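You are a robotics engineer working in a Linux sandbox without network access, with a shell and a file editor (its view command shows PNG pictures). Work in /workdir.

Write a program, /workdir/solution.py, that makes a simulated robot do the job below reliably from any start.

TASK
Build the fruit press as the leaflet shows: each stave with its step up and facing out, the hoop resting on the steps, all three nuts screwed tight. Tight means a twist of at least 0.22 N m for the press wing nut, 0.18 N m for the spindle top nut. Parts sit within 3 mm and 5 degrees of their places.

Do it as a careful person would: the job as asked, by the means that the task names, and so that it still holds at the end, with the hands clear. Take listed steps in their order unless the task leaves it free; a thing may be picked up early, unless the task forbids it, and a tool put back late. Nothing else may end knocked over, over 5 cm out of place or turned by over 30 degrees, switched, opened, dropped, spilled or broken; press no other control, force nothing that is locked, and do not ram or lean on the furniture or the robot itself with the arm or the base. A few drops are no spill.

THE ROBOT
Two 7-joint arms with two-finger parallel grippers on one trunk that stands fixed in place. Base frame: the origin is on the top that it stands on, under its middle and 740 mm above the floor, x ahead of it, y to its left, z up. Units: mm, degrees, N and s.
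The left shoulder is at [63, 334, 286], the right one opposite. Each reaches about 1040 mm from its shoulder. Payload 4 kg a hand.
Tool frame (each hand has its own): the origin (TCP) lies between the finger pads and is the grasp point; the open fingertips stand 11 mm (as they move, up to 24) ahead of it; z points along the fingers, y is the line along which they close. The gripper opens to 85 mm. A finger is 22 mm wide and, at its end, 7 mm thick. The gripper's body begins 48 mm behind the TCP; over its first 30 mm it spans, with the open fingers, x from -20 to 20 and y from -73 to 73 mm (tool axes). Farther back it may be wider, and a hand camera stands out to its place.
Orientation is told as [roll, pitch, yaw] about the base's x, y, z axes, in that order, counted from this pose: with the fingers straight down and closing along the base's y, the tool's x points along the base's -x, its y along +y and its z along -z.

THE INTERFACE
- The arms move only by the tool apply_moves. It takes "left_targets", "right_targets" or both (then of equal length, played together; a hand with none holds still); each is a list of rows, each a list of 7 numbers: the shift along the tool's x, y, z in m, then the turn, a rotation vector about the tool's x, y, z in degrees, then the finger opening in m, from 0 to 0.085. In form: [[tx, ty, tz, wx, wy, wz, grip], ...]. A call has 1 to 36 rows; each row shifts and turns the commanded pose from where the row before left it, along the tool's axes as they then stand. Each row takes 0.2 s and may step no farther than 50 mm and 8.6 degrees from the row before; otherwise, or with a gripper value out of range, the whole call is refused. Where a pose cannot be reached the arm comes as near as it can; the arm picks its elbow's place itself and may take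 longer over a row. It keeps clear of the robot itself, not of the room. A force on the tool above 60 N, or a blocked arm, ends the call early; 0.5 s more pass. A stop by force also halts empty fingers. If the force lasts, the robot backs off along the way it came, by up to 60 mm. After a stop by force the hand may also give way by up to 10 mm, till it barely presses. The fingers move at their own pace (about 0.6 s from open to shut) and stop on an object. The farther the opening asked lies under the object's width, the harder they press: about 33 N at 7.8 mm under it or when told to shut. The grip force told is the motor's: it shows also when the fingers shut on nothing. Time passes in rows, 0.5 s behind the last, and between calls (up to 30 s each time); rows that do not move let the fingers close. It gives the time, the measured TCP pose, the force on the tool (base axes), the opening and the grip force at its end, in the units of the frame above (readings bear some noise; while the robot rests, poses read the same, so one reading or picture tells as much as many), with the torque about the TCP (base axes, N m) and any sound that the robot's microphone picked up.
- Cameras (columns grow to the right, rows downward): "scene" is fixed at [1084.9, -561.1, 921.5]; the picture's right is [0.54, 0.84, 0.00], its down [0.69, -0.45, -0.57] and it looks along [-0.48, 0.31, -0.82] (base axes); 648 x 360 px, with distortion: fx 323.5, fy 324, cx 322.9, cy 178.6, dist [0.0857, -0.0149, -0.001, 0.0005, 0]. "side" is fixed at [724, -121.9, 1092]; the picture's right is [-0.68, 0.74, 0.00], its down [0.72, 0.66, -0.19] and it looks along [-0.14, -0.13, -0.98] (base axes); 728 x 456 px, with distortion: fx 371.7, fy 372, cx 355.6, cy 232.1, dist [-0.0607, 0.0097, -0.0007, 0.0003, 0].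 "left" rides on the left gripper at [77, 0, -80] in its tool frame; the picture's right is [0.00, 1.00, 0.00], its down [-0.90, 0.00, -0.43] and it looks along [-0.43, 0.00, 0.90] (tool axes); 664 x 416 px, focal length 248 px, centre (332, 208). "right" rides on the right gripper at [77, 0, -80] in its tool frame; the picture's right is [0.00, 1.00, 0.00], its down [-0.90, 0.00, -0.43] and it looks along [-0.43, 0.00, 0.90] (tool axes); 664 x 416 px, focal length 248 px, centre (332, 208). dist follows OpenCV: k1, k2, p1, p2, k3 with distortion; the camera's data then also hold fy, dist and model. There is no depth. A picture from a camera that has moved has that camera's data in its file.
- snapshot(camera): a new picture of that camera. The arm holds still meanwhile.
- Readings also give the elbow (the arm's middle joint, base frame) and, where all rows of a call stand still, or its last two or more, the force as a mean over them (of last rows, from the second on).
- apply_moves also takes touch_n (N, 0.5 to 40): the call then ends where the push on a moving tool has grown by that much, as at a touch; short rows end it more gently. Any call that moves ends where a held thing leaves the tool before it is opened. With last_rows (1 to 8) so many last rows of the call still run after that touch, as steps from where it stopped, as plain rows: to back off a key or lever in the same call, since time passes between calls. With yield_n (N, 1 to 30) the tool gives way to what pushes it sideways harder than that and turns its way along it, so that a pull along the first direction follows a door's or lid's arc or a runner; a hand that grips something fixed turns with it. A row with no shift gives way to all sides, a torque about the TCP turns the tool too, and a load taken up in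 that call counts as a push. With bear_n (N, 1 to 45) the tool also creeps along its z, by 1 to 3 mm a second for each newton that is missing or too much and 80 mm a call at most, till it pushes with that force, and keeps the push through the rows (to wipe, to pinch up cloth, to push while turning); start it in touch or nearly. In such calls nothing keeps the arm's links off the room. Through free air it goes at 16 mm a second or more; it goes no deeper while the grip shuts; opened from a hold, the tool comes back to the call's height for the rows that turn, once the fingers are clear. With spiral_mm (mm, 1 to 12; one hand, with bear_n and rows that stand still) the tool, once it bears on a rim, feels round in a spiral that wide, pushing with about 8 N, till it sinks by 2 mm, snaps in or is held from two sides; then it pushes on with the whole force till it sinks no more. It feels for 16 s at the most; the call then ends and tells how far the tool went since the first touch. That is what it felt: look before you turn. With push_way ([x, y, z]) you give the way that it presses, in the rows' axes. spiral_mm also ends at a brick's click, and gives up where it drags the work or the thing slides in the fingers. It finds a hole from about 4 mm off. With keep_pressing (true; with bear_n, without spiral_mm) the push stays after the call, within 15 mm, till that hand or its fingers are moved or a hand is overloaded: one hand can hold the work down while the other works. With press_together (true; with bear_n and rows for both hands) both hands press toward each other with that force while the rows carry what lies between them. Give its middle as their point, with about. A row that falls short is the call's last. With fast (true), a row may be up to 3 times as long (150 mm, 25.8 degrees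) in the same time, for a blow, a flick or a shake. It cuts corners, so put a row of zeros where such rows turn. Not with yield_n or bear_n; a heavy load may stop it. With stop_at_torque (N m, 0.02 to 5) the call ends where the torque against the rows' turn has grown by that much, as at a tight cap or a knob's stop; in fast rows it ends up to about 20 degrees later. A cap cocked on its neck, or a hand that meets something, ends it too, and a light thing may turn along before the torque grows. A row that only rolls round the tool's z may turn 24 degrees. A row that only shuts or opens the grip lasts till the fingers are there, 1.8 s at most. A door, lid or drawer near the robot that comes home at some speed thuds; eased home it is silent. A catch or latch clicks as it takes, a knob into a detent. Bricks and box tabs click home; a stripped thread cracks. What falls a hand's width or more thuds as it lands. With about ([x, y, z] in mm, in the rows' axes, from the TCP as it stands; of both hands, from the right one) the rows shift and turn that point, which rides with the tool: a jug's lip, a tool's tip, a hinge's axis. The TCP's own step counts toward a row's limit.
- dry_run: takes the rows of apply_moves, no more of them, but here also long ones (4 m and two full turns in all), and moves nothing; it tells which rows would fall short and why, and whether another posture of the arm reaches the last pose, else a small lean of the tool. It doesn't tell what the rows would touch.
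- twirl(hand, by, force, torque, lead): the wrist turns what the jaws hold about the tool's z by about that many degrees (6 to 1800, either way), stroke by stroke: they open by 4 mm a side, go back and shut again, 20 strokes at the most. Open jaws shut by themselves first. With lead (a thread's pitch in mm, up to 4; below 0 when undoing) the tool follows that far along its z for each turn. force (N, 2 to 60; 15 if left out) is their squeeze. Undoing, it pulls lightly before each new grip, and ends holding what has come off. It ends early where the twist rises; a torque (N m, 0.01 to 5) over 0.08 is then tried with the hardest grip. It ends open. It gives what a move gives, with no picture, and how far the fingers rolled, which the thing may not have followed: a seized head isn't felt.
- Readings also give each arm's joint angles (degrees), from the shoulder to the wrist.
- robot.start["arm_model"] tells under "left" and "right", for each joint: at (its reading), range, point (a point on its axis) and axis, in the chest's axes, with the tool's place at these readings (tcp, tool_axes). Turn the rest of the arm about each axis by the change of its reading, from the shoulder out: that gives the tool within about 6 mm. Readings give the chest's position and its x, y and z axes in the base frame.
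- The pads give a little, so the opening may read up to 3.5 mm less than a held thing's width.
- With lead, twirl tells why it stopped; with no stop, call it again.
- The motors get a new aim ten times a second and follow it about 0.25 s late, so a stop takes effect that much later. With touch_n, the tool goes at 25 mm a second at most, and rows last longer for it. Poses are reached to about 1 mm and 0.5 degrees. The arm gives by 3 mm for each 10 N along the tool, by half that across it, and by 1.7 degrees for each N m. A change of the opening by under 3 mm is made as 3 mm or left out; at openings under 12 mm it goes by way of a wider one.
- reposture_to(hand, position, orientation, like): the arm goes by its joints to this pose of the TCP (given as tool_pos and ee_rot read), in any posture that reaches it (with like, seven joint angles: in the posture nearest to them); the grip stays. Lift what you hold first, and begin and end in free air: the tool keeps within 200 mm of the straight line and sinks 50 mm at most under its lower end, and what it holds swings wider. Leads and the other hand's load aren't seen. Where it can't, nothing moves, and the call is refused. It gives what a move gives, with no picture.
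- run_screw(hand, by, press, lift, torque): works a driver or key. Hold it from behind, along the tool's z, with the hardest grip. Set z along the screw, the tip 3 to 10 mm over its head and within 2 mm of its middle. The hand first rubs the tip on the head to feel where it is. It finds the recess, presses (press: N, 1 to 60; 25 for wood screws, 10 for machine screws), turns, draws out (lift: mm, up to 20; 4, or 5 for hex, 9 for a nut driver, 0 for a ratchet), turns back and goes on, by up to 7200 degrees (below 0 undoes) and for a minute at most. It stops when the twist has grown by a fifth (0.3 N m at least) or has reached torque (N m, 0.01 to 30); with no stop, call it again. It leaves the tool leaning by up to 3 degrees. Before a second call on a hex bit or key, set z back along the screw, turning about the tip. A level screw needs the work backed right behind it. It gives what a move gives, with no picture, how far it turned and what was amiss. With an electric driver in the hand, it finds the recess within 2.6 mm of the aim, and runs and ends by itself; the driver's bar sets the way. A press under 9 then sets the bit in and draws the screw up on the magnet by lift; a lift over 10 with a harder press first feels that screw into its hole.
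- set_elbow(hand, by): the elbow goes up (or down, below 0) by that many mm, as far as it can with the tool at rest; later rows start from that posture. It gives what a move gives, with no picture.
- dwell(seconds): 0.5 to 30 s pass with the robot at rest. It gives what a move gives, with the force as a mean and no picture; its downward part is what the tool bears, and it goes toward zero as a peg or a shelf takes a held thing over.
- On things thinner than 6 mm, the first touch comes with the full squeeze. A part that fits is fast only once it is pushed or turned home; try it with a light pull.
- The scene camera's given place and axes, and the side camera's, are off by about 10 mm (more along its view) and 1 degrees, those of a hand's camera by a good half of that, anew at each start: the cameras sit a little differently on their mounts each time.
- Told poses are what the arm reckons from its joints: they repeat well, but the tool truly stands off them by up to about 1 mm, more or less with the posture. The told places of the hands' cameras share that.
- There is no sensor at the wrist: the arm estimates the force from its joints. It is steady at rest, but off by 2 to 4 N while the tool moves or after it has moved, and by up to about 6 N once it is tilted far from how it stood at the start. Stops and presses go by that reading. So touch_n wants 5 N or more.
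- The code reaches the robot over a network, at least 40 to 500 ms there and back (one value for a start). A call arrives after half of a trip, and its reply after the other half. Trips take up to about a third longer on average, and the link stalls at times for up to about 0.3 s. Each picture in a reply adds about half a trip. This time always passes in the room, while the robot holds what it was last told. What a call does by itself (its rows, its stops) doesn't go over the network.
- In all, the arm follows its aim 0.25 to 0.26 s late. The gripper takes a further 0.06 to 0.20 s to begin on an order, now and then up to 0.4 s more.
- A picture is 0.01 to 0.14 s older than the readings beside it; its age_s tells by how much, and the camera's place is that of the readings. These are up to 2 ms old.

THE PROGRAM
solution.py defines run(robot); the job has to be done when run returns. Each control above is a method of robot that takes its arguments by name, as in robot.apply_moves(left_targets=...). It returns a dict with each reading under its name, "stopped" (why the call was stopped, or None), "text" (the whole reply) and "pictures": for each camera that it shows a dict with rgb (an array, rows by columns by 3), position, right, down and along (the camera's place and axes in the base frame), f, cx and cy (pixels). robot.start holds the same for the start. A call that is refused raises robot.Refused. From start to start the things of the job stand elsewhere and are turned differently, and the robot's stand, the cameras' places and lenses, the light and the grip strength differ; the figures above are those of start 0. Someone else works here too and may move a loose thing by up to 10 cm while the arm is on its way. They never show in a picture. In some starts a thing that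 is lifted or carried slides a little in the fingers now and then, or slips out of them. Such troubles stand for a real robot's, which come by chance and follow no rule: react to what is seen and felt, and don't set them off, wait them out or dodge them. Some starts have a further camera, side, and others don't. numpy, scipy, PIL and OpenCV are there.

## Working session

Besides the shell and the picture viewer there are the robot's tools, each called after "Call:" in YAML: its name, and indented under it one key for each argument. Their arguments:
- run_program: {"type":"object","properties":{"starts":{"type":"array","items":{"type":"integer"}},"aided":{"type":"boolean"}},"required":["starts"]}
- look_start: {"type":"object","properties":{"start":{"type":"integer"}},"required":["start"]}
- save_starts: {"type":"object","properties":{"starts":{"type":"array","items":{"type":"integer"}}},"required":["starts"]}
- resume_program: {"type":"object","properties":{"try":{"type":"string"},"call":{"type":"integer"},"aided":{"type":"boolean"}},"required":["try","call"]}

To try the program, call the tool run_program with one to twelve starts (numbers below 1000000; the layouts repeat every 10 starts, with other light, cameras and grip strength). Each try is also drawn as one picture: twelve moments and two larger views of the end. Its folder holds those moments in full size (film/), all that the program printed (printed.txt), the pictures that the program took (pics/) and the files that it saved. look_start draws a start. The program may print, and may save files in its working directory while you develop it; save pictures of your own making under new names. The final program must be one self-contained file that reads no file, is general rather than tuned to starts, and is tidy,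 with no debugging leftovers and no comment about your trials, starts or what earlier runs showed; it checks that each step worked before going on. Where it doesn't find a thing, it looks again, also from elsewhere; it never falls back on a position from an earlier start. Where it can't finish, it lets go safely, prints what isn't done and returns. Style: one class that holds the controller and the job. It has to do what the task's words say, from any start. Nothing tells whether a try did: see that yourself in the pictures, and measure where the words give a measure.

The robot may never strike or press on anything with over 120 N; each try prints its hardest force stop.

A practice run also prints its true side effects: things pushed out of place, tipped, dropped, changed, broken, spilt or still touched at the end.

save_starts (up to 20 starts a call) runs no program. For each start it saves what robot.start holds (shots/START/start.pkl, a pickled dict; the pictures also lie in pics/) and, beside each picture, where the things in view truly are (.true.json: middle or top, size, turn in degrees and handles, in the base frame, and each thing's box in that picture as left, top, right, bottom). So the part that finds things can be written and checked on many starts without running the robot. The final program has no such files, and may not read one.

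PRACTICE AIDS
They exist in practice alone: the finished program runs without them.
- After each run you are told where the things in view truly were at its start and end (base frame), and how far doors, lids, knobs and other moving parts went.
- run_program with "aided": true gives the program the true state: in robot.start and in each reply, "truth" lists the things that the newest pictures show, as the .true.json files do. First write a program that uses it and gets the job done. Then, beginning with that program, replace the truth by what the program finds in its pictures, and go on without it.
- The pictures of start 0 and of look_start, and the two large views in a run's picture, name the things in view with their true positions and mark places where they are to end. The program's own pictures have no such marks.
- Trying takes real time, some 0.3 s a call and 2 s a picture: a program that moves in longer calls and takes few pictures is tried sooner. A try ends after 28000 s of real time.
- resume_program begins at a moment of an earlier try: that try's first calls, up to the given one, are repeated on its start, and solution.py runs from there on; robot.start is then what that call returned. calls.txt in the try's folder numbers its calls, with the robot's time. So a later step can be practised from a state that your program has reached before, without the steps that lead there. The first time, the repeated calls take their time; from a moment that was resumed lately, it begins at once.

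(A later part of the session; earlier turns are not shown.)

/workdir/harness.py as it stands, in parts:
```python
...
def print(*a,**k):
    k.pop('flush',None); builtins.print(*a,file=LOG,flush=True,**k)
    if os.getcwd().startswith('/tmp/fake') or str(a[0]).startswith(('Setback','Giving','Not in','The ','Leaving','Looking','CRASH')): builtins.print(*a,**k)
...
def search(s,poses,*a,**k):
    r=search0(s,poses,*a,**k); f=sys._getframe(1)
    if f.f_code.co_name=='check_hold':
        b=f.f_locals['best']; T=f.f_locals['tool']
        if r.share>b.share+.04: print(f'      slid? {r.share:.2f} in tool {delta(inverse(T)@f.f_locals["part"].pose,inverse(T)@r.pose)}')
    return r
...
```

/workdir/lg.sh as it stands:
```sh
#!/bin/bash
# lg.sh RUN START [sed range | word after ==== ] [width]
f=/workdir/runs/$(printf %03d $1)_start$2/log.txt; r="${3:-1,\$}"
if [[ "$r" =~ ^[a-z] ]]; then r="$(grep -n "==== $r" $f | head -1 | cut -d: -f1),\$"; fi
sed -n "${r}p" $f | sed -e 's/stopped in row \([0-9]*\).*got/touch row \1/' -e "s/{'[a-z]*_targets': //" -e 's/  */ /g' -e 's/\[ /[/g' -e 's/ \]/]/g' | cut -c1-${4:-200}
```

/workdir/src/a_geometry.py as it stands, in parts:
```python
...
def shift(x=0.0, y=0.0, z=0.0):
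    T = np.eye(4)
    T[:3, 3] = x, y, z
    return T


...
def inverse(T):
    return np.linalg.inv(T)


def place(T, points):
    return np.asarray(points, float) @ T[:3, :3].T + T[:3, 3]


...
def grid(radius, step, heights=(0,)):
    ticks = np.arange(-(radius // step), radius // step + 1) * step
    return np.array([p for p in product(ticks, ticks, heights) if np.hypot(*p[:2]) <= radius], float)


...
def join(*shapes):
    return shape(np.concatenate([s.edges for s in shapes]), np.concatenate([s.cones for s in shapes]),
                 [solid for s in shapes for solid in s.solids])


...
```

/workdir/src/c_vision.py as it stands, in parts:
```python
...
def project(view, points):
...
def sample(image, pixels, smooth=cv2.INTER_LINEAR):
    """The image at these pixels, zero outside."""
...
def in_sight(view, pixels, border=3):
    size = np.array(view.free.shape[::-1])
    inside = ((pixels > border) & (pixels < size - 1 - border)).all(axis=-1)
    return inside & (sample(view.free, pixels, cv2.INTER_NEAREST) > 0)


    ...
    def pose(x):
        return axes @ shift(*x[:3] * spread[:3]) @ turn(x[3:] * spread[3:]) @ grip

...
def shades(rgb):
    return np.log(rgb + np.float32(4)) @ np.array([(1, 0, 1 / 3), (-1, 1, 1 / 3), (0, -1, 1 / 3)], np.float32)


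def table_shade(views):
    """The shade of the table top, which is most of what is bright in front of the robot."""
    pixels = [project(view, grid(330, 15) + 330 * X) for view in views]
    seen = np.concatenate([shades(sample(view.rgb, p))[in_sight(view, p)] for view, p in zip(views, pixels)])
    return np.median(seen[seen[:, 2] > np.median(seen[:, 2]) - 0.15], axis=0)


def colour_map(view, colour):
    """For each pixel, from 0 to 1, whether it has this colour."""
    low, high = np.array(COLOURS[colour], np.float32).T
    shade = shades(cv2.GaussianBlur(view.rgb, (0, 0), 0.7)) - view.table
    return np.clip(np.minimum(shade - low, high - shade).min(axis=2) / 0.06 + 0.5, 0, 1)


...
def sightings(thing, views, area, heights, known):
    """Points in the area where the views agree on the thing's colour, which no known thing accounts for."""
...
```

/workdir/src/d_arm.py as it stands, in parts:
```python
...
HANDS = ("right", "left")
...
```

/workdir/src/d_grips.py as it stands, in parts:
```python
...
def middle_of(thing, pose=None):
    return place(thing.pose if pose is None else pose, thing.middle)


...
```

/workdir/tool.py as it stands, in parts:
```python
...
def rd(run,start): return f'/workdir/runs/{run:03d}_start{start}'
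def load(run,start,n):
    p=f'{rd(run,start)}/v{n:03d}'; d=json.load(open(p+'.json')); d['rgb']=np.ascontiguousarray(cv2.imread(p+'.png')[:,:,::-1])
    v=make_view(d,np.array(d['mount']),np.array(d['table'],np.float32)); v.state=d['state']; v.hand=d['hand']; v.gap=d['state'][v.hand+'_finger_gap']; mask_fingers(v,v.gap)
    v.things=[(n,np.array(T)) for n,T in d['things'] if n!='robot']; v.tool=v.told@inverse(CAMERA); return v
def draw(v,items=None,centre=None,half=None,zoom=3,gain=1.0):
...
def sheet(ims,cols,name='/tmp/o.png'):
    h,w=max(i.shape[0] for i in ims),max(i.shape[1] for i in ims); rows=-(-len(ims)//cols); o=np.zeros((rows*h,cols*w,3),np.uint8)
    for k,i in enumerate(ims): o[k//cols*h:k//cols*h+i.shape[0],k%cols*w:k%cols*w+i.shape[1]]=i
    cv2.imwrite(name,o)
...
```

```bash
cd /workdir && for s in 55 59 52; do echo "=========== $s"; ./lg.sh 22 $s '1,/==== ring/' 200 | grep -E "top nut" ; done; ./lg.sh 22 55 top 200 | head -40 | sed -e 's/ J \[.*//'
```

```text
=========== 55
 match top nut near [161, -241, 22] 19t 0.26 n332 [165.2, -257.3, 19.0] rpy [-11.5, 7.1, -0.7] 5.0s
 match top nut near [209, -170, 10] 19t 0.28 n385 [198.2, -194.1, 23.3] rpy [-105.9, -0.2, 18.1] 5.1s
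 match top nut near [371, -241, 22] 19t 0.25 n837 [378.0, -233.4, 18.5] rpy [-108.0, -0.5, 119.1] 8.6s
 match top nut near [317, -241, 22] 19t 0.28 n574 [315.5, -237.6, 5.5] rpy [1.5, 4.2, 0.1] 9.0s
 match top nut near [317, -170, 22] 19t 0.25 n765 [314.4, -169.0, 22.4] rpy [96.8, 0.7, 109.0] 9.2s
 match top nut near [263, -241, 22] 19t 0.29 n423 [256.2, -243.8, 18.1] rpy [87.8, 0.1, 142.2] 4.3s
 match top nut near [209, -241, 22] 19t 0.30 n370 [214.3, -244.6, 27.3] rpy [-71.1, 1.5, -150.0] 4.6s
 match top nut near [263, -170, 22] 19t 0.26 n510 [272.0, -179.0, 24.5] rpy [77.4, 1.6, -6.4] 5.5s
 match top nut near [161, -170, 22] 19t 0.31 n400 [171.5, -192.9, 31.2] rpy [97.2, 0.1, -162.6] 4.0s
 match top nut near [366, -176, 10] 19t 0.25 n429 [373.3, -189.4, 8.6] rpy [1.6, 5.1, 0.0] 7.6s
 match top nut near [225, -100, 22] 19t 0.26 n332 [214.3, -92.1, 27.0] rpy [88.3, -0.0, 19.1] 4.3s
 match top nut near [-6, 51, 10] 19t 0.10 n222 [-9.5, 48.7, 12.4] rpy [93.8, -0.1, 3.3] 2.0s
 top nut None
=========== 59
 match top nut near [175, -173, 22] 19t 0.24 n329 [180.0, -172.3, 28.4] rpy [-85.4, -0.4, -132.5] 4.7s
 match top nut near [116, -125, 10] 19t 0.17 n212 [129.4, -124.0, 20.7] rpy [92.4, -0.0, 43.1] 4.6s
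 match top nut near [286, -62, 10] 19t 0.13 n379 [285.3, -64.0, 17.8] rpy [79.8, -1.3, 30.6] 8.4s
 match top nut near [249, -99, 10] 19t 0.25 n345 [252.4, -122.0, 19.8] rpy [96.3, 0.5, -134.3] 6.6s
 match top nut near [212, -136, 22] 19t 0.27 n361 [215.8, -134.9, 26.4] rpy [89.9, 0.0, 45.2] 6.0s
 match top nut near [159, -83, 22] 19t 0.24 n305 [162.0, -79.3, 17.5] rpy [-90.1, 0.8, -170.1] 5.4s
 match top nut near [196, -51, 10] 19t 0.31 n394 [197.8, -55.4, 20.5] rpy [85.0, 0.1, 20.8] 5.8s
 match top nut near [640, 620, 22] 19t 0.14 n208 [645.4, 631.9, 41.5] rpy [-93.0, -1.8, 84.3] 2.5s
 match top nut near [85, -57, 10] 19t 0.29 n198 [95.6, -75.5, 25.1] rpy [91.8, -0.0, -135.7] 2.6s
 match top nut near [603, 382, 22] 19t 0.30 n479 [617.8, 396.9, 14.9] rpy [92.8, -0.3, -46.6] 2.7s
 match top nut near [682, 562, 10] 19t 0.24 n560 [681.2, 557.6, 10.7] rpy [82.4, 0.1, -58.9] 4.4s
 match top nut near [635, 573, 22] 19t 0.21 n383 [634.0, 595.5, 24.6] rpy [-1.4, -0.3, 0.0] 2.1s
 top nut None
=========== 52
 match top nut near [197, -156, 10] 19t 0.27 n324 [181.3, -161.1, 18.8] rpy [81.6, -0.4, 18.2] 1.0s
 match top nut near [360, -221, 10] 19t 0.25 n482 [377.6, -211.8, 8.8] rpy [82.2, -0.6, -67.5] 2.8s
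 match top nut near [311, -221, 22] 19t 0.28 n481 [314.5, -235.1, 15.6] rpy [2.0, 3.2, 0.1] 2.2s
 match top nut near [197, -227, 10] 19t 0.18 n329 [197.3, -247.1, 19.1] rpy [81.8, 0.2, -119.8] 0.8s
 match top nut near [257, -221, 22] 19t 0.15 n295 [255.9, -221.1, 2.3] rpy [-2.2, -0.3, 0.0] 1.4s
 match top nut near [257, -156, 22] 19t 0.23 n497 [260.1, -170.8, 17.3] rpy [-2.9, 2.2, -0.1] 1.2s
 match top nut near [991, -216, 10] 19t 0.38 n594 [992.8, -216.2, -3.8] rpy [-2.2, -6.3, 0.1] 0.9s
 match top nut near [159, -227, 22] 19t 0.21 n368 [154.8, -235.3, 22.8] rpy [72.6, -0.6, 16.3] 0.9s
 match top nut near [306, -156, 10] 19t 0.23 n342 [310.7, -171.4, 10.3] rpy [-9.3, 6.3, -0.6] 1.3s
 match top nut near [872, -172, 22] 19t 0.20 n201 [892.6, -165.5, 15.4] rpy [84.3, 0.1, -98.5] 0.7s
 match top nut near [910, -156, 22] 19t 0.18 n116 [936.0, -157.7, 3.1] rpy [74.6, 0.0, -99.9] 0.6s
 match top nut near [153, -161, 22] 19t 0.22 n288 [145.5, -167.3, 29.4] rpy [89.2, 0.0, 45.4] 0.9s
 top nut [992.8, -216.2, 0.9] rpy [-2.2, -6.3, 0.1]
==== top nut: call 667, t1822.7, real 3611 s, cpu 605 s, 273 MB
#668 t1828.9 r peek.travel 23 at [195.7 -145.8 72.2] [8.7 19.4 62.9] F [-0.2 0.4 -0.2] Tz 0.02 gap 41.6 0.1
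#669 t1830.2 r travel.set_fingers 1 at [196.2 -146.1 72.4] [8.6 19.2 62.8] F [-0.5 -0.2 0.1] Tz 0.04 gap 85.3 0.1
#670 snap v160
#671 t1836.0 r peek.travel 20 at [136.9 -162. 80.3] [28.7 -3.1 -170.3] F [-1.6 0.6 0.3] Tz 0.19 gap 85.3 0.0
#672 snap v161
 recognise top nut 0.20 n237 by [-1.3, -0.6, -3.9] [2.2, 0.2, -3.7]
 match top nut near [168, -183, 32] 19t 0.29 n200 [170.7, -176.2, 26.0] rpy [93.1, 0.0, -1.3] 0.4s
 match top nut near [170, -187, 25] 16t 0.29 n98 [166.3, -197.4, 14.2] rpy [-91.7, 0.2, -0.8] 0.5s
 match top nut near [168, -183, 32] 106t 0.32 n203 [167.9, -176.3, 25.9] rpy [92.6, 0.1, -0.9] 1.8s
 match top nut near [168, -187, 25] 16t 0.28 n98 [166.3, -197.4, 14.2] rpy [-91.7, 0.6, -0.8] 0.5s
 match top nut near [166, -248, 22] 19t 0.26 n223 [171.0, -257.6, 23.4] rpy [86.4, 0.0, -178.4] 0.9s
 match top nut near [171, -247, 24] 16t 0.27 n224 [165.6, -257.6, 23.1] rpy [86.3, -11.2, 177.8] 0.9s
 match top nut near [166, -248, 22] 106t 0.26 n127 [167.1, -262.8, 20.4] rpy [120.2, 0.5, 179.1] 2.2s
 match top nut near [167, -254, 15] 16t 0.25 n126 [166.7, -263.0, 20.0] rpy [120.0, -3.2, 177.0] 0.3s
 match top nut near [218, -248, 22] 19t 0.15 n144 [217.6, -253.6, 4.3] rpy [7.7, 1.1, 0.1] 0.4s
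 match top nut near [218, -255, 15] 16t 0.19 n148 [218.1, -250.5, 5.6] rpy [20.5, -3.2, 0.8] 0.3s
 match top nut near [218, -248, 22] 106t 0.22 n127 [219.4, -263.9, 19.9] rpy [119.8, 0.6, 178.9] 1.5s
 match top nut near [220, -255, 15] 16t 0.36 n101 [220.9, -247.0, 6.6] rpy [-67.1, 6.9, -178.1] 0.7s
#673 t1847.8 r peek.travel 17 at [225.5 -213.3 66.7] [7.2 15.6 92.5] F [-0.7 0.5 0.4] Tz 0.04 gap 85.3 0.0
#674 snap v162
#675 t1854.7 r peek.travel 26 at [240.3 -266. 80.1] [-14.6 -13.2 -65.7] F [-0.6 0.4 -0.4] Tz 0.0 gap 85.3 0.1
#676 snap v163
 recognise top nut 0.30 n141 by [-1.2, -1.3, -5.2] [-0.3, -1.2, -2.7]
 match top nut near [221, -257, 23] 19t 0.40 n153 [218.9, -268.0, 20.4] rpy [-88.2, 0.0, -0.5] 0.3s
 match top nut near [219, -257, 21] 16t 0.25 n112 [217.1, -263.5, 12.0] rpy [-90.5, 7.7, -1.5] 0.3s
 match top nut near [221, -257, 23] 106t 0.39 n154 [218.9, -268.0, 20.6] rpy [-88.8, -0.1, -0.5] 0.8s
 match top nut near [219, -258, 21] 16t 0.25 n113 [217.6, -263.6, 12.0] rpy [-90.9, 7.5, -1.9] 0.3s
 match top nut near [273, -171, 10] 19t 0.29 n74 [274.2, -180.4, 5.7] rpy [87.5, -0.0, 179.0] 0.3s
 match top nut near [274, -170, 6] 16t 0.29 n77 [273.2, -180.3, 5.7] rpy [87.2, -5.0, 179.2] 0.3s
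 match top nut near [273, -171, 10] 106t 0.28 n58 [270.8, -171.5, 6.2] rpy [-92.9, -0.1, 179.1] 0.5s
 match top nut near [271, -182, 6] 16t 0.34 n82 [273.7, -176.4, 12.7] rpy [-91.9, -7.7, 178.9] 0.3s
 match top nut near [218, -181, 22] 19t 0.30 n68 [220.1, -177.5, 12.6] rpy [83.3, -0.0, -0.8] 0.3s
 match top nut near [220, -188, 14] 16t 0.14 n61 [217.4, -175.3, 14.3] rpy [106.8, 0.0, -0.8] 0.2s
 match top nut near [218, -181, 22] 106t 0.30 n72 [219.7, -177.6, 12.6] rpy [83.1, -0.1, -0.9] 0.7s
 match top nut near [220, -188, 14] 16t 0.14 n59 [217.3, -175.3, 14.3] rpy [106.7, -0.1, -0.6] 0.3s
EXAMINED top nut True [218.9, -268.0, 21.4] rpy [90.0, 0.0, 179.5]
EXAMINED top nut True [218.9, -268.0, 21.4] rpy [90.0, 0.0, 179.5]
PLAN top nut left final False score 1.7 w34.0R grip [-0.0, 17.4, 10.4] rpy [-90.0, 0.5, 0.0] tilt 0->0 to [378.4, 41.7, 19.4] rpy [90.0, 0.0, -135.5] 32.7s
#677 t1889.6 r change_to.travel 19 at [387.9 -564.4 400.1] [-0.3 -0.1 145.1] F [-0.4 -0.4 0.5] Tz 0.19 gap 85.3 0.0
```

```bash
cd /workdir && export OMP_NUM_THREADS=1 && cat > t34.py <<'E'
from tool import *
ims=[]
for s,c in ((55,(936,-377,10)),(59,(617,397,15))):
    for n in range(10):
        v=load(22,s,n); p=project(v,np.array(c,float))
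        if in_sight(v,p[None])[0]: ims.append(draw(v,[],c,32,4,1.3))
    while len(ims)%6: ims.append(np.zeros((4,4,3),np.uint8))
for n in (160,161,162,163):
    v=load(22,55,n); ims.append(draw(v,[],(219,-262,20),128,1,1.3))
sheet(ims,6)
E
python t34.py
```

```text
(no output)
```

View /tmp/o.png

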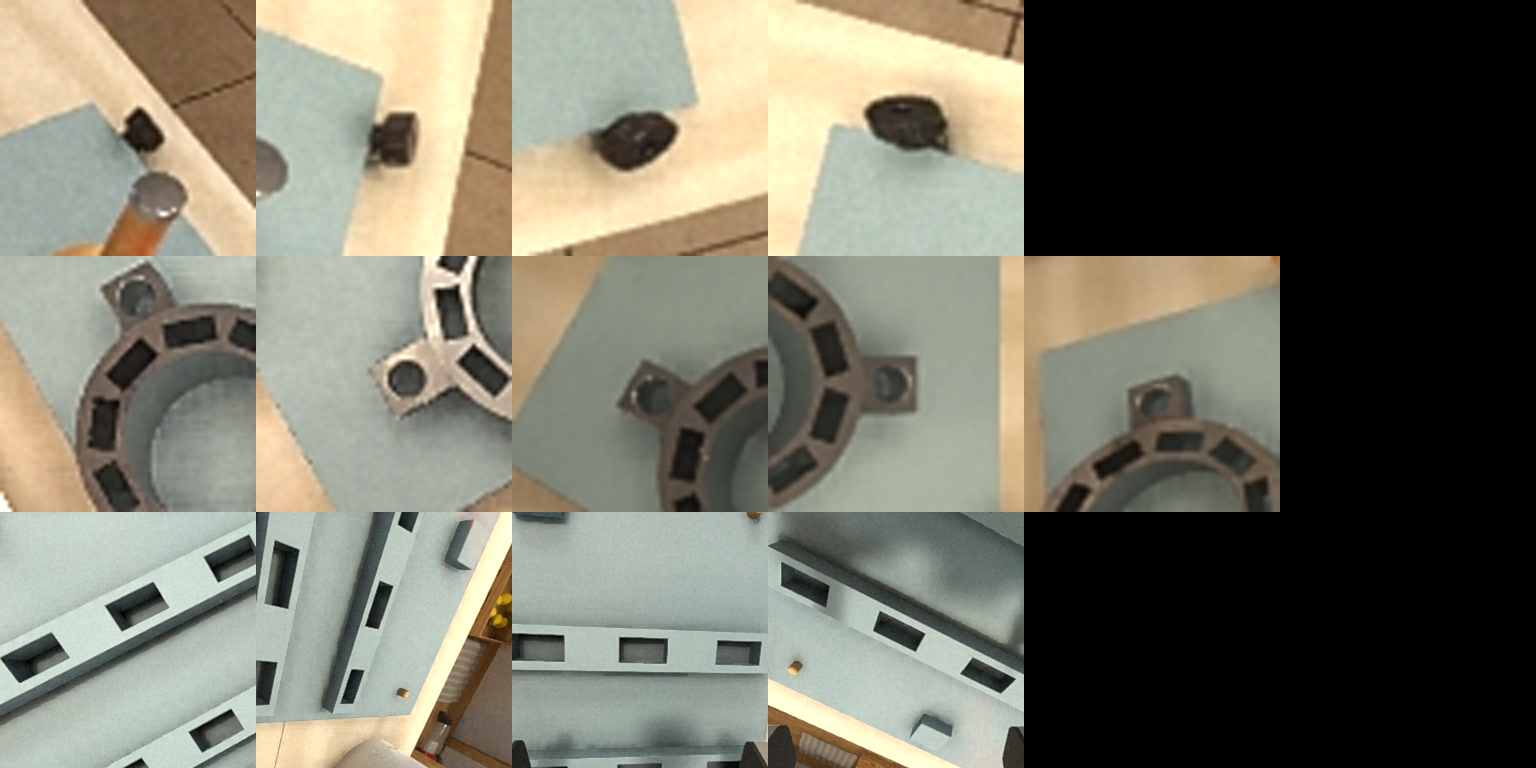

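```bash
cd /workdir && export OMP_NUM_THREADS=1 && cat > t35.py <<'E'
from tool import *
import tool
def first_views(run,s):
    n=0
    for l in open(rd(run,s)+'/log.txt'):
        if 'match' in l: break
        n+=' snap ' in l
    vs=[load(run,s,k) for k in range(n)]; later=[]
    k=n
    while len({v.hand for v in later})<2 and os.path.exists(f'{rd(run,s)}/v{k:03d}.json'):
        d=json.load(open(f'{rd(run,s)}/v{k:03d}.json'))
        if d['hand'] not in [v.hand for v in later]: later.append(load(run,s,k))
        k+=1
    for h in HANDS:
        mine=[v for v in vs if v.hand==h]; L=[v for v in later if v.hand==h]
        tb=table_shade(mine) if mine else None
        for v in mine:
            v.table=tb
            if L: v.pose=v.told@inverse(L[0].told)@L[0].pose
    return vs,later[0].things
def known_of(things,skip=()):
    out=[]
    for n,T in things:
        if n in skip: continue
        t=Record(**vars(TH[n])); t.pose=T; out.append(t)
    return out
if __name__=='__main__':
  ims=[]
  for s in (55,59):
    vs,things=first_views(22,s); K=known_of(things,['top nut'])
    print([(t.name,t.pose[:3,3].round()) for t in K if t.name!='stave'])
    area=np.array([(-100,-500),(1150,-500),(1150,700),(-100,700)],float)
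    P=sightings(TH['top nut'],vs,area,[10,22],K); print(np.round(P[:40]).astype(int).tolist())
    for v in (vs[3],vs[6],vs[9]):
        ims+= [v.rgb[:,:,::-1], np.uint8(np.dstack([colour_map(v,'black')]*3)*255)]
    if s==55:
        for v in vs:
            p=project(v,np.array([936,-377,10.]))
            if in_sight(v,p[None])[0]: print(v.hand,sample(shades(v.rgb),p[None])-v.table,sample(v.rgb,p[None]))
  sheet([cv2.resize(i,None,fx=.7,fy=.7,interpolation=cv2.INTER_AREA) for i in ims],4)
E
python t35.py
```

```text
[('base', array([ 550., -170.,    0.])), ('rack', array([ 270., -223.,    0.])), ('mat', array([ 835., -231.,    0.])), ('leaflet', array([805., -56.,   0.])), ('ring', array([ 826., -157.,    8.])), ('hoop', array([ 684., -355.,    5.])), ('plunger', array([ 827., -278.,    8.])), ('beam', array([ 272., -116.,   54.])), ('wing nut', array([ 138., -341.,   17.])), ('bar', array([ 321., -396.,   14.]))]
[[160, -240, 22], [212, -168, 22], [371, -240, 22], [212, -240, 22], [318, -240, 22], [313, -173, 10], [265, -240, 22], [265, -173, 22], [164, -173, 22], [222, -96, 22], [366, -173, 22], [-4, -5, 22], [934, -380, 10], [1063, -82, 22], [-38, -24, 22], [1136, -58, 22], [318, -101, 10], [-13, 48, 10], [866, -168, 22], [1131, -96, 22], [895, -159, 22], [1112, -29, 10], [746, -149, 22], [145, -332, 10], [188, 529, 10], [309, -380, 10], [179, 563, 22], [621, -87, 10], [-95, -245, 10], [847, -101, 10], [1136, 0, 22], [818, -96, 10]]
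left [[ 0.  -0.  -1.7]] [[32 26 20]]
right [[ 0.1 -0.  -1.4]] [[44 35 28]]
right [[-0.  -0.1 -1.2]] [[50 43 36]]
right [[-0.  -0.1 -1.3]] [[45 39 34]]
[('base', array([366., 130.,   0.])), ('rack', array([ 199., -118.,    0.])), ('mat', array([611., 287.,   0.])), ('leaflet', array([467., 402.,   0.])), ('ring', array([552., 332.,   8.])), ('hoop', array([615., 184.,   8.])), ('plunger', array([742., 366.,   6.])), ('beam', array([122., -43.,  54.])), ('wing nut', array([ 212., -187.,   17.])), ('wing nut', array([ 354., -117.,    8.])), ('bar', array([ 297., -216.,    5.]))]
[[116, -125, 10], [174, -173, 22], [285, -62, 10], [246, -101, 10], [636, 625, 22], [212, -135, 22], [160, -87, 22], [87, -58, 10], [198, -53, 10], [-4, -19, 22], [636, 572, 22], [602, 385, 22], [684, 563, 10], [-66, 14, 22], [592, 346, 22], [145, -212, 22], [741, 183, 22], [693, 659, 10], [688, 635, 22], [92, -159, 10], [496, 274, 22], [722, 596, 22], [49, -5, 10], [1131, 457, 22], [160, 10, 22], [1121, 317, 22], [237, -14, 22]]
```

View /tmp/o.png

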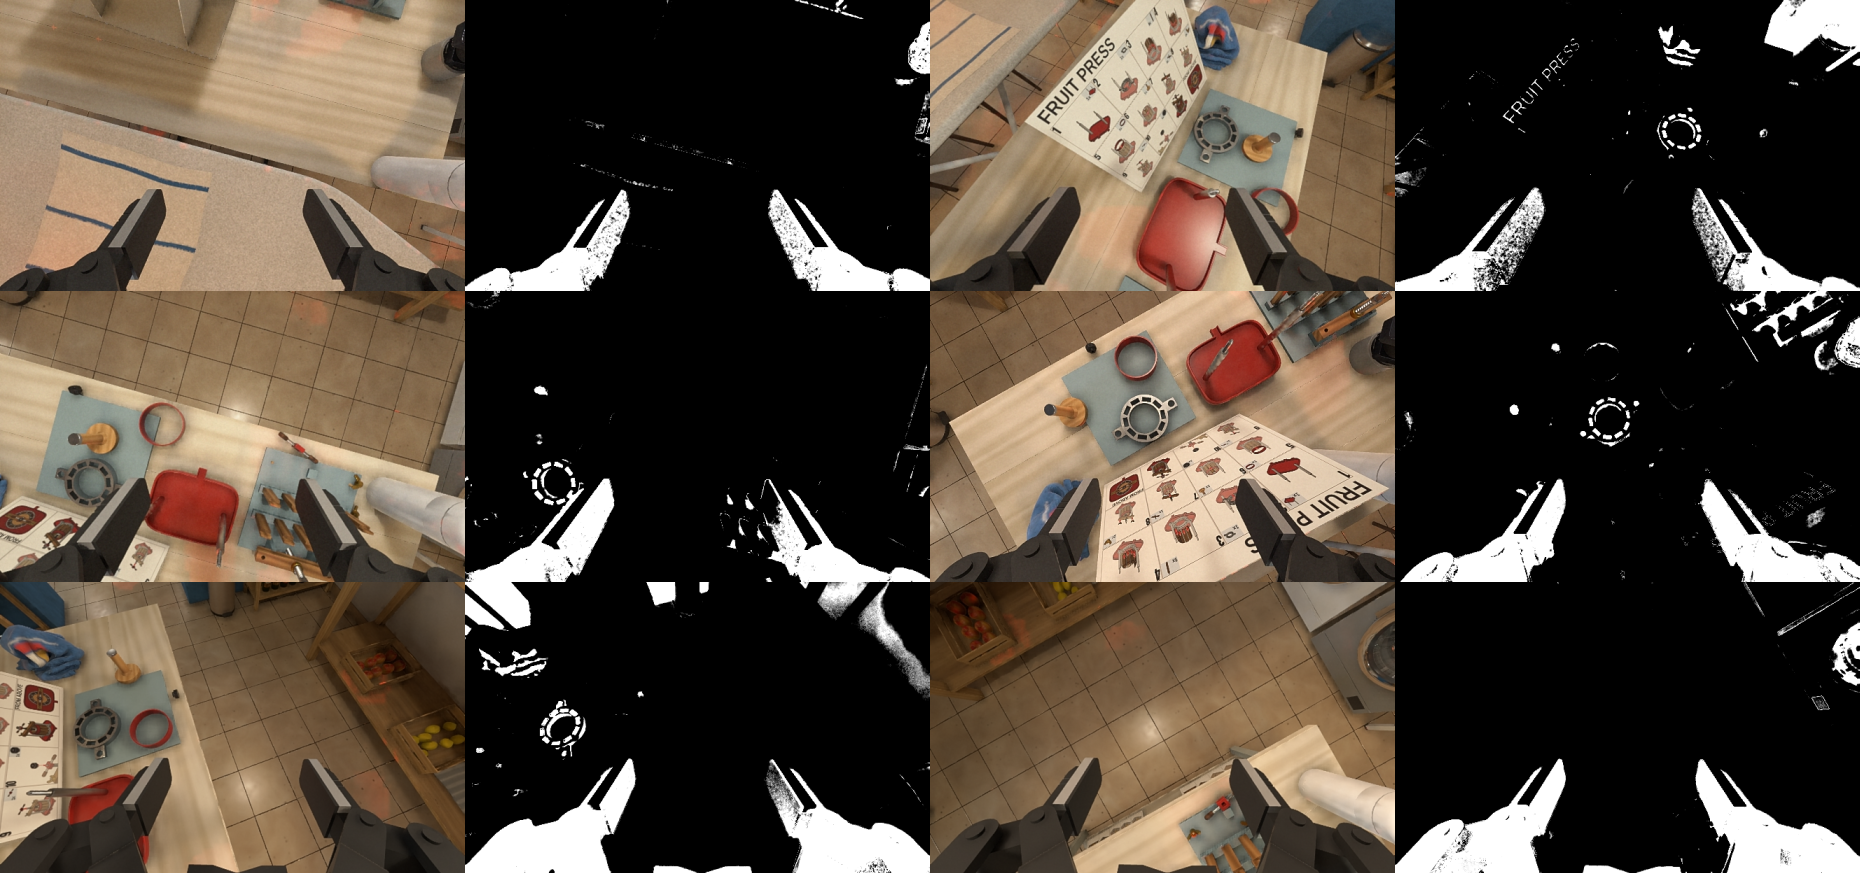

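```bash
cd /workdir && export OMP_NUM_THREADS=1 && grep -H "top nut" worlds/*.txt; cat > t36.py <<'E'
from t35 import *
import re,pickle
W={}
for n in range(10):
    m=re.search(r'top nut \[(.*?)\] rpy \[(.*?)\]',open(f'worlds/{n}.txt').read())
    T=shift(*eval(m.group(1))); T[:3,:3]=Rotation.from_euler('xyz',eval(m.group(2)),degrees=True).as_matrix(); W[n]=T
rows=[];ims=[]
for run,ss in ((21,range(40,50)),(22,range(50,60))):
  for s in ss:
    try: vs,things=first_views(run,s)
    except Exception as e: print(s,'skip'); continue
    c=middle_of(TH['top nut'],W[s%10]); out=[]
    for v in vs:
        p=project(v,c)
        if not in_sight(v,p[None],12)[0]: continue
        g=p+grid(7,1)[:,:2]; sh=sample(shades(cv2.GaussianBlur(v.rgb,(0,0),.7)),g)-v.table
        k=np.argsort(sh[:,2])[:25]; out.append(np.median(sh[k],axis=0))
        if len(out)<4: ims.append(draw(v,[],c,16,3,1.2))
    while len(ims)%3: ims.append(np.zeros((4,4,3),np.uint8))
    print(s,' '.join('(%.2f %.2f %.1f)'%tuple(o) for o in out))
    # rack shadows
    R=dict(things)['rack']; sh=[]
    for v in vs:
        p=project(v,place(R,grid(110,3,(8,)))); p=p[in_sight(v,p)]
        if len(p):
            q=sample(shades(cv2.GaussianBlur(v.rgb,(0,0),.7)),p)-v.table; sh.append(q[(q[:,2]<-.75)&(q[:,0]<.05)&(q[:,1]<.05)])
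    sh=np.vstack(sh); print('      rack dark',len(sh),np.percentile(sh,[5,25,50,75,95],axis=0).T.round(2).tolist())
sheet(ims,15)
E
python t36.py
```

```text
worlds/0.txt:   top nut [967.0, -355.4, 9.1] rpy [2.9, 7.4, 0.2]
worlds/1.txt:   top nut [978.6, -358.2, 3.6] rpy [26.6, -0.0, -93.1]
worlds/2.txt:   top nut [960.0, -350.0, 13.4] rpy [90.0, 0.0, 20.0]
worlds/3.txt:   top nut [953.7, -146.4, 8.9] rpy [2.7, 5.5, 0.1]
worlds/4.txt:   top nut [974.0, -148.6, 2.4] rpy [7.4, -15.9, -1.0]
worlds/5.txt:   top nut [935.9, -377.0, 2.4] rpy [8.3, -15.5, -1.2]
worlds/6.txt:   top nut [664.4, 303.2, 8.0] rpy [0.0, 0.0, 0.0]
worlds/7.txt:   top nut [857.3, -347.4, 10.4] rpy [-5.6, -17.0, 0.8]
worlds/8.txt:   top nut [878.7, -362.2, 2.9] rpy [0.4, -21.0, -0.1]
worlds/9.txt:   top nut [673.4, 584.2, 32.7] rpy [170.3, 17.0, -0.5]
40 (-0.14 -0.17 -1.7) (-0.06 -0.17 -1.9) (-0.05 -0.12 -1.5)
      rack dark 5055 [[-0.28, -0.24, -0.2, -0.14, 0.01], [-0.25, -0.22, -0.17, -0.12, -0.03], [-1.42, -1.11, -0.94, -0.83, -0.77]]
41 (-0.10 -0.15 -1.8) (-0.09 -0.11 -1.7) (-0.12 -0.14 -1.6)
      rack dark 4895 [[-0.26, -0.23, -0.2, -0.15, 0.0], [-0.21, -0.18, -0.15, -0.11, -0.0], [-1.42, -1.1, -0.93, -0.83, -0.76]]
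42 (0.23 0.32 -0.3) (0.18 0.29 -0.3) (0.18 0.28 -0.2)
      rack dark 4291 [[-0.29, -0.25, -0.21, -0.14, 0.01], [-0.27, -0.23, -0.2, -0.14, -0.04], [-1.42, -1.11, -0.95, -0.84, -0.77]]
43 (-0.05 -0.14 -1.8) (-0.01 -0.11 -1.7) (-0.03 -0.14 -1.5)
      rack dark 4400 [[-0.26, -0.22, -0.19, -0.12, 0.02], [-0.25, -0.21, -0.18, -0.11, -0.02], [-1.39, -1.12, -0.96, -0.85, -0.77]]
44 (-0.03 -0.17 -1.7) (-0.13 -0.18 -1.9) (-0.15 -0.14 -1.9)
      rack dark 4123 [[-0.25, -0.22, -0.19, -0.11, 0.02], [-0.23, -0.21, -0.18, -0.12, -0.02], [-1.33, -1.08, -0.94, -0.84, -0.77]]
45 (0.00 -0.06 -1.4) (-0.05 -0.10 -1.4) (-0.05 -0.10 -1.3)
      rack dark 3813 [[-0.3, -0.25, -0.2, -0.15, 0.01], [-0.25, -0.21, -0.16, -0.11, -0.01], [-1.45, -1.1, -0.94, -0.84, -0.76]]
46 skip
47 (-0.05 -0.14 -1.7) (-0.07 -0.19 -1.8) (-0.09 -0.18 -1.6) (-0.10 -0.18 -1.7)
      rack dark 5526 [[-0.27, -0.22, -0.19, -0.14, 0.01], [-0.24, -0.21, -0.18, -0.12, -0.03], [-1.5, -1.19, -1.0, -0.87, -0.77]]
48 (-0.15 -0.19 -1.8) (-0.07 -0.16 -1.8) (-0.06 -0.17 -1.6) (-0.08 -0.14 -1.6)
      rack dark 5792 [[-0.27, -0.23, -0.2, -0.13, 0.01], [-0.23, -0.2, -0.18, -0.13, -0.03], [-1.36, -1.1, -0.96, -0.86, -0.77]]
49 (-0.41 -0.50 -1.1) (-0.43 -0.49 -1.1)
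      rack dark 1941 [[-0.22, -0.2, -0.18, -0.14, 0.02], [-0.18, -0.16, -0.14, -0.11, -0.0], [-1.25, -1.02, -0.88, -0.81, -0.76]]
50 (-0.11 -0.14 -2.0) (-0.15 -0.12 -1.8) (-0.05 -0.15 -1.7) (-0.04 -0.13 -1.8)
      rack dark 5239 [[-0.24, -0.21, -0.18, -0.11, 0.01], [-0.22, -0.19, -0.16, -0.11, -0.02], [-1.57, -1.22, -1.05, -0.9, -0.78]]
51 (-0.13 -0.10 -2.0) (-0.03 -0.16 -1.9) (-0.13 -0.14 -1.9) (-0.10 -0.16 -2.0)
      rack dark 4312 [[-0.27, -0.23, -0.2, -0.13, 0.02], [-0.26, -0.22, -0.19, -0.13, -0.02], [-1.51, -1.11, -0.95, -0.84, -0.76]]
52 (0.26 0.38 -0.7) (0.30 0.37 -0.5) (0.25 0.34 -0.4) (0.24 0.34 -0.5)
      rack dark 3530 [[-0.26, -0.22, -0.18, -0.1, 0.02], [-0.24, -0.2, -0.16, -0.13, -0.03], [-1.38, -1.06, -0.92, -0.83, -0.77]]
53 (-0.05 -0.17 -1.9) (0.04 -0.11 -1.8) (-0.05 -0.17 -1.7) (-0.04 -0.17 -1.6)
      rack dark 4279 [[-0.25, -0.21, -0.19, -0.12, 0.01], [-0.23, -0.2, -0.17, -0.13, -0.02], [-1.37, -1.1, -0.96, -0.84, -0.77]]
54 (-0.09 -0.16 -1.7) (-0.09 -0.14 -1.9) (-0.13 -0.18 -1.8) (-0.14 -0.19 -1.8)
      rack dark 3612 [[-0.27, -0.22, -0.19, -0.11, 0.02], [-0.23, -0.2, -0.17, -0.13, -0.01], [-1.34, -1.06, -0.93, -0.83, -0.76]]
55 (0.05 -0.01 -1.6) (0.03 -0.00 -1.4) (-0.01 -0.05 -1.5) (-0.01 -0.08 -1.4)
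      rack dark 4128 [[-0.25, -0.22, -0.19, -0.13, 0.02], [-0.21, -0.18, -0.15, -0.1, -0.01], [-1.52, -1.17, -1.0, -0.88, -0.78]]
56 (-0.01 -0.07 -1.6) (-0.07 -0.09 -1.7) (-0.08 -0.10 -1.9) (-0.03 -0.10 -1.7)
      rack dark 3684 [[-0.23, -0.21, -0.19, -0.15, -0.01], [-0.19, -0.16, -0.14, -0.09, -0.0], [-1.31, -1.02, -0.91, -0.82, -0.76]]
57 (-0.09 -0.18 -1.6) (-0.13 -0.13 -1.7) (-0.01 -0.11 -1.6) (-0.04 -0.10 -1.6) (-0.04 -0.09 -1.4)
      rack dark 4185 [[-0.27, -0.23, -0.2, -0.11, 0.02], [-0.27, -0.22, -0.18, -0.13, -0.02], [-1.42, -1.14, -0.96, -0.85, -0.77]]
58 (-0.07 -0.14 -1.5) (-0.11 -0.11 -1.8) (-0.06 -0.13 -1.6) (-0.04 -0.16 -1.6) (-0.03 -0.13 -1.6)
      rack dark 4265 [[-0.26, -0.22, -0.19, -0.1, 0.02], [-0.23, -0.2, -0.16, -0.12, -0.02], [-1.47, -1.14, -0.97, -0.85, -0.77]]
59 (-0.36 -0.44 -0.8) (-0.42 -0.49 -1.2) (-0.43 -0.47 -1.1)
      rack dark 2642 [[-0.22, -0.2, -0.18, -0.14, -0.0], [-0.17, -0.14, -0.12, -0.09, 0.01], [-1.36, -1.06, -0.92, -0.83, -0.77]]
```

View /tmp/o.png

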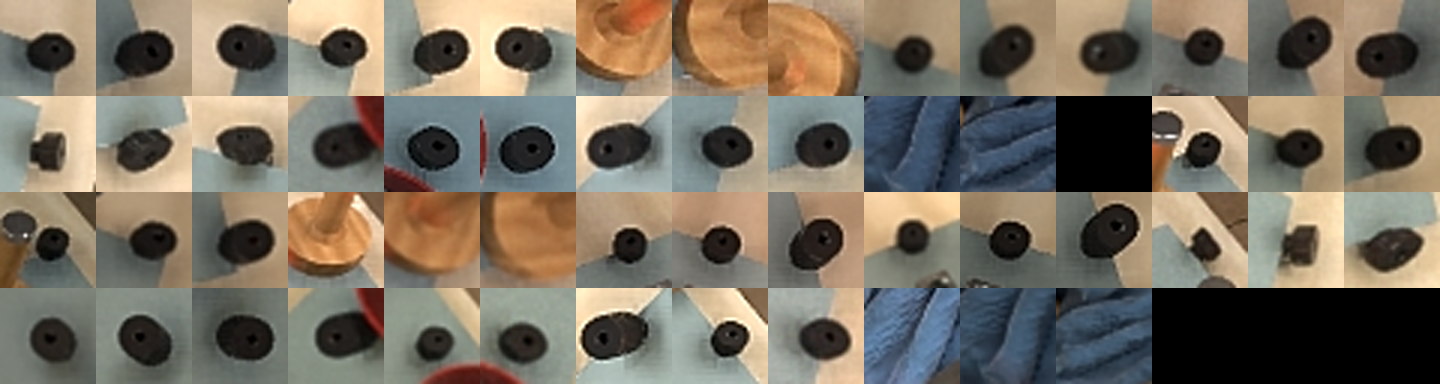

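```bash
cd /workdir && for s in 51 53 54 56 58; do echo "=========== $s"; ./lg.sh 22 $s '1,$' 330 | grep -B4 -E "was stopped on its way|did not come up" | grep -vE "snap|refit|approach" | cut -c1-330 ; done;  ./lg.sh 22 55 '1,/==== bar/' 330 | grep -B5 -E "was stopped on its way|did not come up"
```

```text
=========== 51
 check_hold plunger 0.43 n177 by [0.2, 1.4, 0.8] [0.8, -0.3, 0.0]
#262 t544.9 r set_down.travel 20 at [476.2 57.6 136.7] [-1.6 -40.2 -59.1] F [0.7 1. 0.4] Tz -0.11 gap 15.3 0.0 J [57 60 -9 54 40 92 49] 
 >> ['heard: thud', 'stopped in row 20 (right hand): the held thing left the tool; the commanded pose is now the measured one']
Setback with the plunger: the hand was stopped on its way.
--
#605 t1462.1 l fetch.grasp 4 10 at [302.7 -193.9 41.5] [13.4 -9. -2.2] F [0.6 -0.2 1.2] Tz 0.06 gap 56.0 0.1 J [57 63 -35 63 44 77 86]
#606 t1463.4 l squeeze.set_fingers 1 at [302.8 -193.9 42.] [13.4 -9. -2.2] F [-0.3 0.2 1.2] Tz 0.02 gap 42.0 34.0 J [57 63 -35 63 44 77 86]
#607 t1464.6 l advance.fetch 2 at [302.2 -193.8 72.5] [13.4 -9. -2.2] F [1.1 1.1 -0.1] Tz -0.03 gap 30.8 0.0 J [57 61 -36 62 43 80 87] 
 >> ['stopped in row 2 (left hand): the held thing left the tool; the commanded pose is now the measured one']
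Setback with the wing nut: it did not come up with the hand.
=========== 53
#387 t855.0 l travel.set_fingers 1 at [387.7 564.8 399.5] [0. -0.4 -145.] F [1.3 -1.3 -0.4] Tz 0.23 gap 56.4 0.1 J [-33 12 3 75 -1 93 2]
#388 t861.9 l travel.swing_to at [115.1 -213. 340.3] [-0.1 1.8 -3.5] F [1. -0.5 0.8] Tz 0.07 gap 56.4 0.0 J [82 34 -2 54 0 93 100]
Setback with the wing nut: the hand was stopped on its way.
=========== 54
 check_hold stave 0.47 n129 by [0.7, -0.3, 0.1] [-0.2, -0.4, -0.1]
#188 t377.7 r fit_in.travel 36 at [351.8 -190.6 278.2] [0. 0.2 -41.7] F [0.5 0.7 -1.9] Tz 0.03 gap 0.0 20.7 J [-23 9 -55 106 8 69 104] 
 >> ['heard: thud', 'stopped in row 10 (right hand): the held thing left the tool; the commanded pose is now the measured one']
Setback with the stave: the hand was stopped on its way.
=========== 56
 check_hold hoop 0.14 n174 by [-0.4, 0.8, -0.1] [0.3, 0.6, 0.3]
 slid? 0.40 in tool [0.7, -0.8, 4.4] [1.5, 0.2, -0.6]
#294 t644.3 r fit_in.travel 10 at [319.1 153. 261.6] [1.5 -10.3 -108.4] F [-0.9 -0.1 0.] Tz 0.09 gap 0.0 18.5 J [59 44 -10 51 9 96 5] 
 >> ['stopped in row 10 (right hand): the held thing left the tool; the commanded pose is now the measured one']
Setback with the hoop: the hand was stopped on its way.
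--
 check_hold wing nut 0.61 n81 by [-0.1, -0.6, -0.4] [-1.1, 1.2, 0.1]
 slid? 0.68 in tool [3.8, -0.4, -4.9] [0.2, 6.8, -0.1]
#400 t902.8 l set_down.travel 17 at [287. -14. 119.9] [3.9 15.1 46.] F [-1.1 1. -0.7] Tz -0.01 gap 6.0 0.2 J [49 30 5 108 -24 49 107] 
 >> ['stopped in row 4 (left hand): the held thing left the tool; the commanded pose is now the measured one']
Setback with the wing nut: the hand was stopped on its way.
=========== 58
 check_hold ring 0.23 n432 by [-1.1, -0.6, 0.4] [-0.6, 0.6, 0.8]
#41 t124.7 r travel.swing_to at [859.8 -191.8 127.9] [0.2 -34.2 38.] F [1.3 2.3 -3.5] Tz -0.26 gap 13.7 0.1 J [-2 62 -12 48 -14 43 -135] 
 >> ['stopped (right hand): the held thing left the tool; the commanded pose is now the measured one']
Setback with the ring: the arm was stopped on its way.
--
 check_hold wing nut 0.24 n56 by [0.0, -0.1, -1.4] [-0.0, -0.2, -0.0]
 slid? 0.43 in tool [-4.6, 0.2, 8.7] [-0.2, -17.4, 0.0]
#445 t1168.1 l set_down.travel 36 at [381.3 -183. 134.9] [-14. 7.2 93.3] F [1.6 -2.7 -0.9] Tz 0.16 gap 0.0 32.5 J [48 44 -26 82 37 51 -2] 
 >> ['stopped in row 14 (left hand): the held thing left the tool; the commanded pose is now the measured one']
Setback with the wing nut: the hand was stopped on its way.
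 refit wing nut 0.70 n152 by [1.1, 0.5, -0.0] [0.1, 0.0, 0.3]
#347 t870.5 l fetch.grasp 4 10 at [101.5 -217.5 33.3] [8.2 -14. 179.] F [-1.2 0.5 0.2] Tz 0.05 gap 44.0 0.1 J [76 48 -2 91 -23 38 -59]
#348 t872.2 l squeeze.set_fingers 1 at [101.3 -218.9 36.1] [8.4 -13.9 179.4] F [-1.5 0.9 5.5] Tz 0.02 gap 28.4 28.1 J [76 48 -1 91 -23 38 -59]
#349 t873.2 l advance.fetch 2 at [102.1 -217.7 59.9] [8.2 -13.8 179.5] F [-1.4 -0.1 -0.4] Tz 0.2 gap 0.0 21.0 J [76 45 -1 91 -23 42 -61] 
 >> ['stopped in row 2 (left hand): the held thing left the tool; the commanded pose is now the measured one']
Setback with the wing nut: it did not come up with the hand.
```

```bash
cd /workdir && grep -n -A3 "^#388 " runs/022_start53/log.txt | cut -c1-600; for s in 51 52 55 58 59; do echo "=========== $s"; ./lg.sh 22 $s '1,$' 230 | grep -B5 -E "no clear way" | grep -vE "snap|refit|approach|match" | sed -e 's/ F \[.*gap/ gap/' ; done
```

```text
738:#388 t861.9 l travel.swing_to at [ 115.1 -213.   340.3] [-0.1  1.8 -3.5] F [ 1.  -0.5  0.8] Tz 0.07 gap 56.4 0.0 J [ 82  34  -2  54   0  93 100]
739-#389 t863.1 l approach.travel 7 at [ 115.2 -213.   246.9] [ 0.   1.9 -3.4] F [-0.4 -0.2  0.5] Tz 0.25 gap 56.4 0.1 J [ 82  35  -1  68  -1  77 100] 
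740-      >> ['left hand out of reach, approached as far as the arm can: row 3 (row 3: the arm would meet the other arm; short by 19.0 mm and 0.0 degrees)']
741-Setback with the wing nut: the hand was stopped on its way.
=========== 51
#417 t898.3 l travel.withdraw 3 at [278. -182.8 250.6] [16. -9.9 177.1] gap 42.0 33.2 J [73 32 26 80 -34 69 -38]
#418 t900.2 l travel.withdraw 3 at [279.4 -182.6 339.8] [16. -9.8 177.1] gap 42.0 33.5 J [73 29 28 67 -32 83 -44]
#419 t902.2 l travel.withdraw 3 at [278.5 -182.5 419.9] [16. -9.9 177.] gap 42.0 33.4 J [70 29 28 52 -32 96 -50]
#420 t908.4 l withdraw.swing_to at [387.2 565.1 400.3] [0. 0. -144.9] gap 42.0 32.6 J [-35 12 2 76 0 92 1]
#421 t909.9 l withdraw.swing_to at [387.5 564.9 400.1] [0. 0. -145.] gap 42.0 33.6 J [-34 12 2 76 0 92 1]
Setback with the wing nut: found no clear way for the hand.
=========== 52
#425 t1060.6 l travel.swing_to at [122.9 -186.6 340.1] [-0.8 19.5 -35.5] gap 20.7 0.1 J [74 42 -4 42 -12 110 136]
#426 t1062.2 l travel.swing_to at [122.9 -186.6 340.] [-0.8 19.5 -35.5] gap 20.7 0.1 J [74 42 -4 42 -12 110 136]
#427 t1063.8 l travel.swing_to at [122.9 -186.6 340.] [-0.8 19.5 -35.5] gap 20.7 0.1 J [74 42 -4 42 -12 110 136]
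#428 t1065.4 l travel.swing_to at [122.9 -186.6 340.] [-0.8 19.5 -35.5] gap 20.7 0.0 J [74 42 -4 42 -12 110 136]
#429 t1067.0 l travel.swing_to at [122.9 -186.6 340.] [-0.8 19.5 -35.5] gap 20.7 0.2 J [74 42 -4 42 -12 110 136]
Setback with the wing nut: found no clear way for the hand.
=========== 55
#326 t777.0 l travel.set_fingers 1 at [127.3 -246.6 78.2] [-0.1 -30.5 -120.2] gap 0.0 23.8 J [56 45 -24 102 -23 17 -110]
#327 t778.7 l travel.withdraw 2 at [126.5 -246.5 150.1] [-0.1 -30.4 -120.1] gap 0.0 23.5 J [58 36 -20 99 -23 28 -114]
#328 t780.8 l travel.withdraw 3 at [126.8 -246.7 250.2] [0. -30.4 -120.1] gap 0.0 23.0 J [61 27 -16 91 -21 43 -121]
#329 t791.0 l withdraw.swing_to at [387.3 565.3 400.1] [0.2 0.1 -145.1] gap 0.0 23.2 J [-34 12 3 76 -1 92 2]
#330 t792.6 l withdraw.swing_to at [387.5 565. 400.] [0.2 0.1 -145.2] gap 0.0 22.9 J [-34 12 3 76 -1 92 2]
Setback with the wing nut: found no clear way for the hand.
=========== 58
#427 t1069.3 r advance.push 4 8 at [405.5 -116.5 30.8] [39.2 -31.7 -163.4] gap 0.0 32.9 J [55 66 18 72 8 87 -17]
#428 t1071.9 r advance.push 2 10 at [414.5 -163.6 30.8] [39.2 -31.7 -163.3] gap 0.0 32.7 J [53 64 18 79 10 81 -15]
#429 t1072.8 r advance.push 1 at [413.6 -160.9 31.1] [39.2 -31.7 -163.3] gap 0.0 32.5 J [53 64 18 78 10 81 -15]
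#430 t1073.8 r push.rise 2 at [414.2 -160.4 76.4] [39. -31.6 -163.2] gap 0.0 33.1 J [53 59 19 79 11 85 -14]
Looking from elsewhere: found no clear way for the hand.
Looking from elsewhere: found no clear way for the hand.
=========== 59
#573 t1444.0 r advance.fit_in 3 at [351.6 108.2 288.4] [-2.8 -21.3 -134.4] gap 28.1 28.5 J [50 50 -9 37 0 114 -12]
#574 t1445.6 r travel.withdraw 1 at [343.5 96.9 288.4] [-2.8 -21.3 -134.4] gap 28.1 28.6 J [50 47 -10 43 0 111 -12]
#575 t1447.2 r travel.withdraw 1 at [343.5 97.2 288.4] [-2.8 -21.3 -134.4] gap 28.1 28.5 J [50 47 -10 42 0 111 -12]
#576 t1454.9 r withdraw.swing_to at [387.7 -565.3 400.1] [0.1 -0.1 144.9] gap 28.1 29.0 J [-34 12 3 76 -1 92 1]
#577 t1456.5 r withdraw.swing_to at [387.7 -565.2 400.] [0.1 0. 144.9] gap 28.1 28.6 J [-34 12 3 76 -1 92 1]
Setback with the bar: found no clear way for the hand.
```

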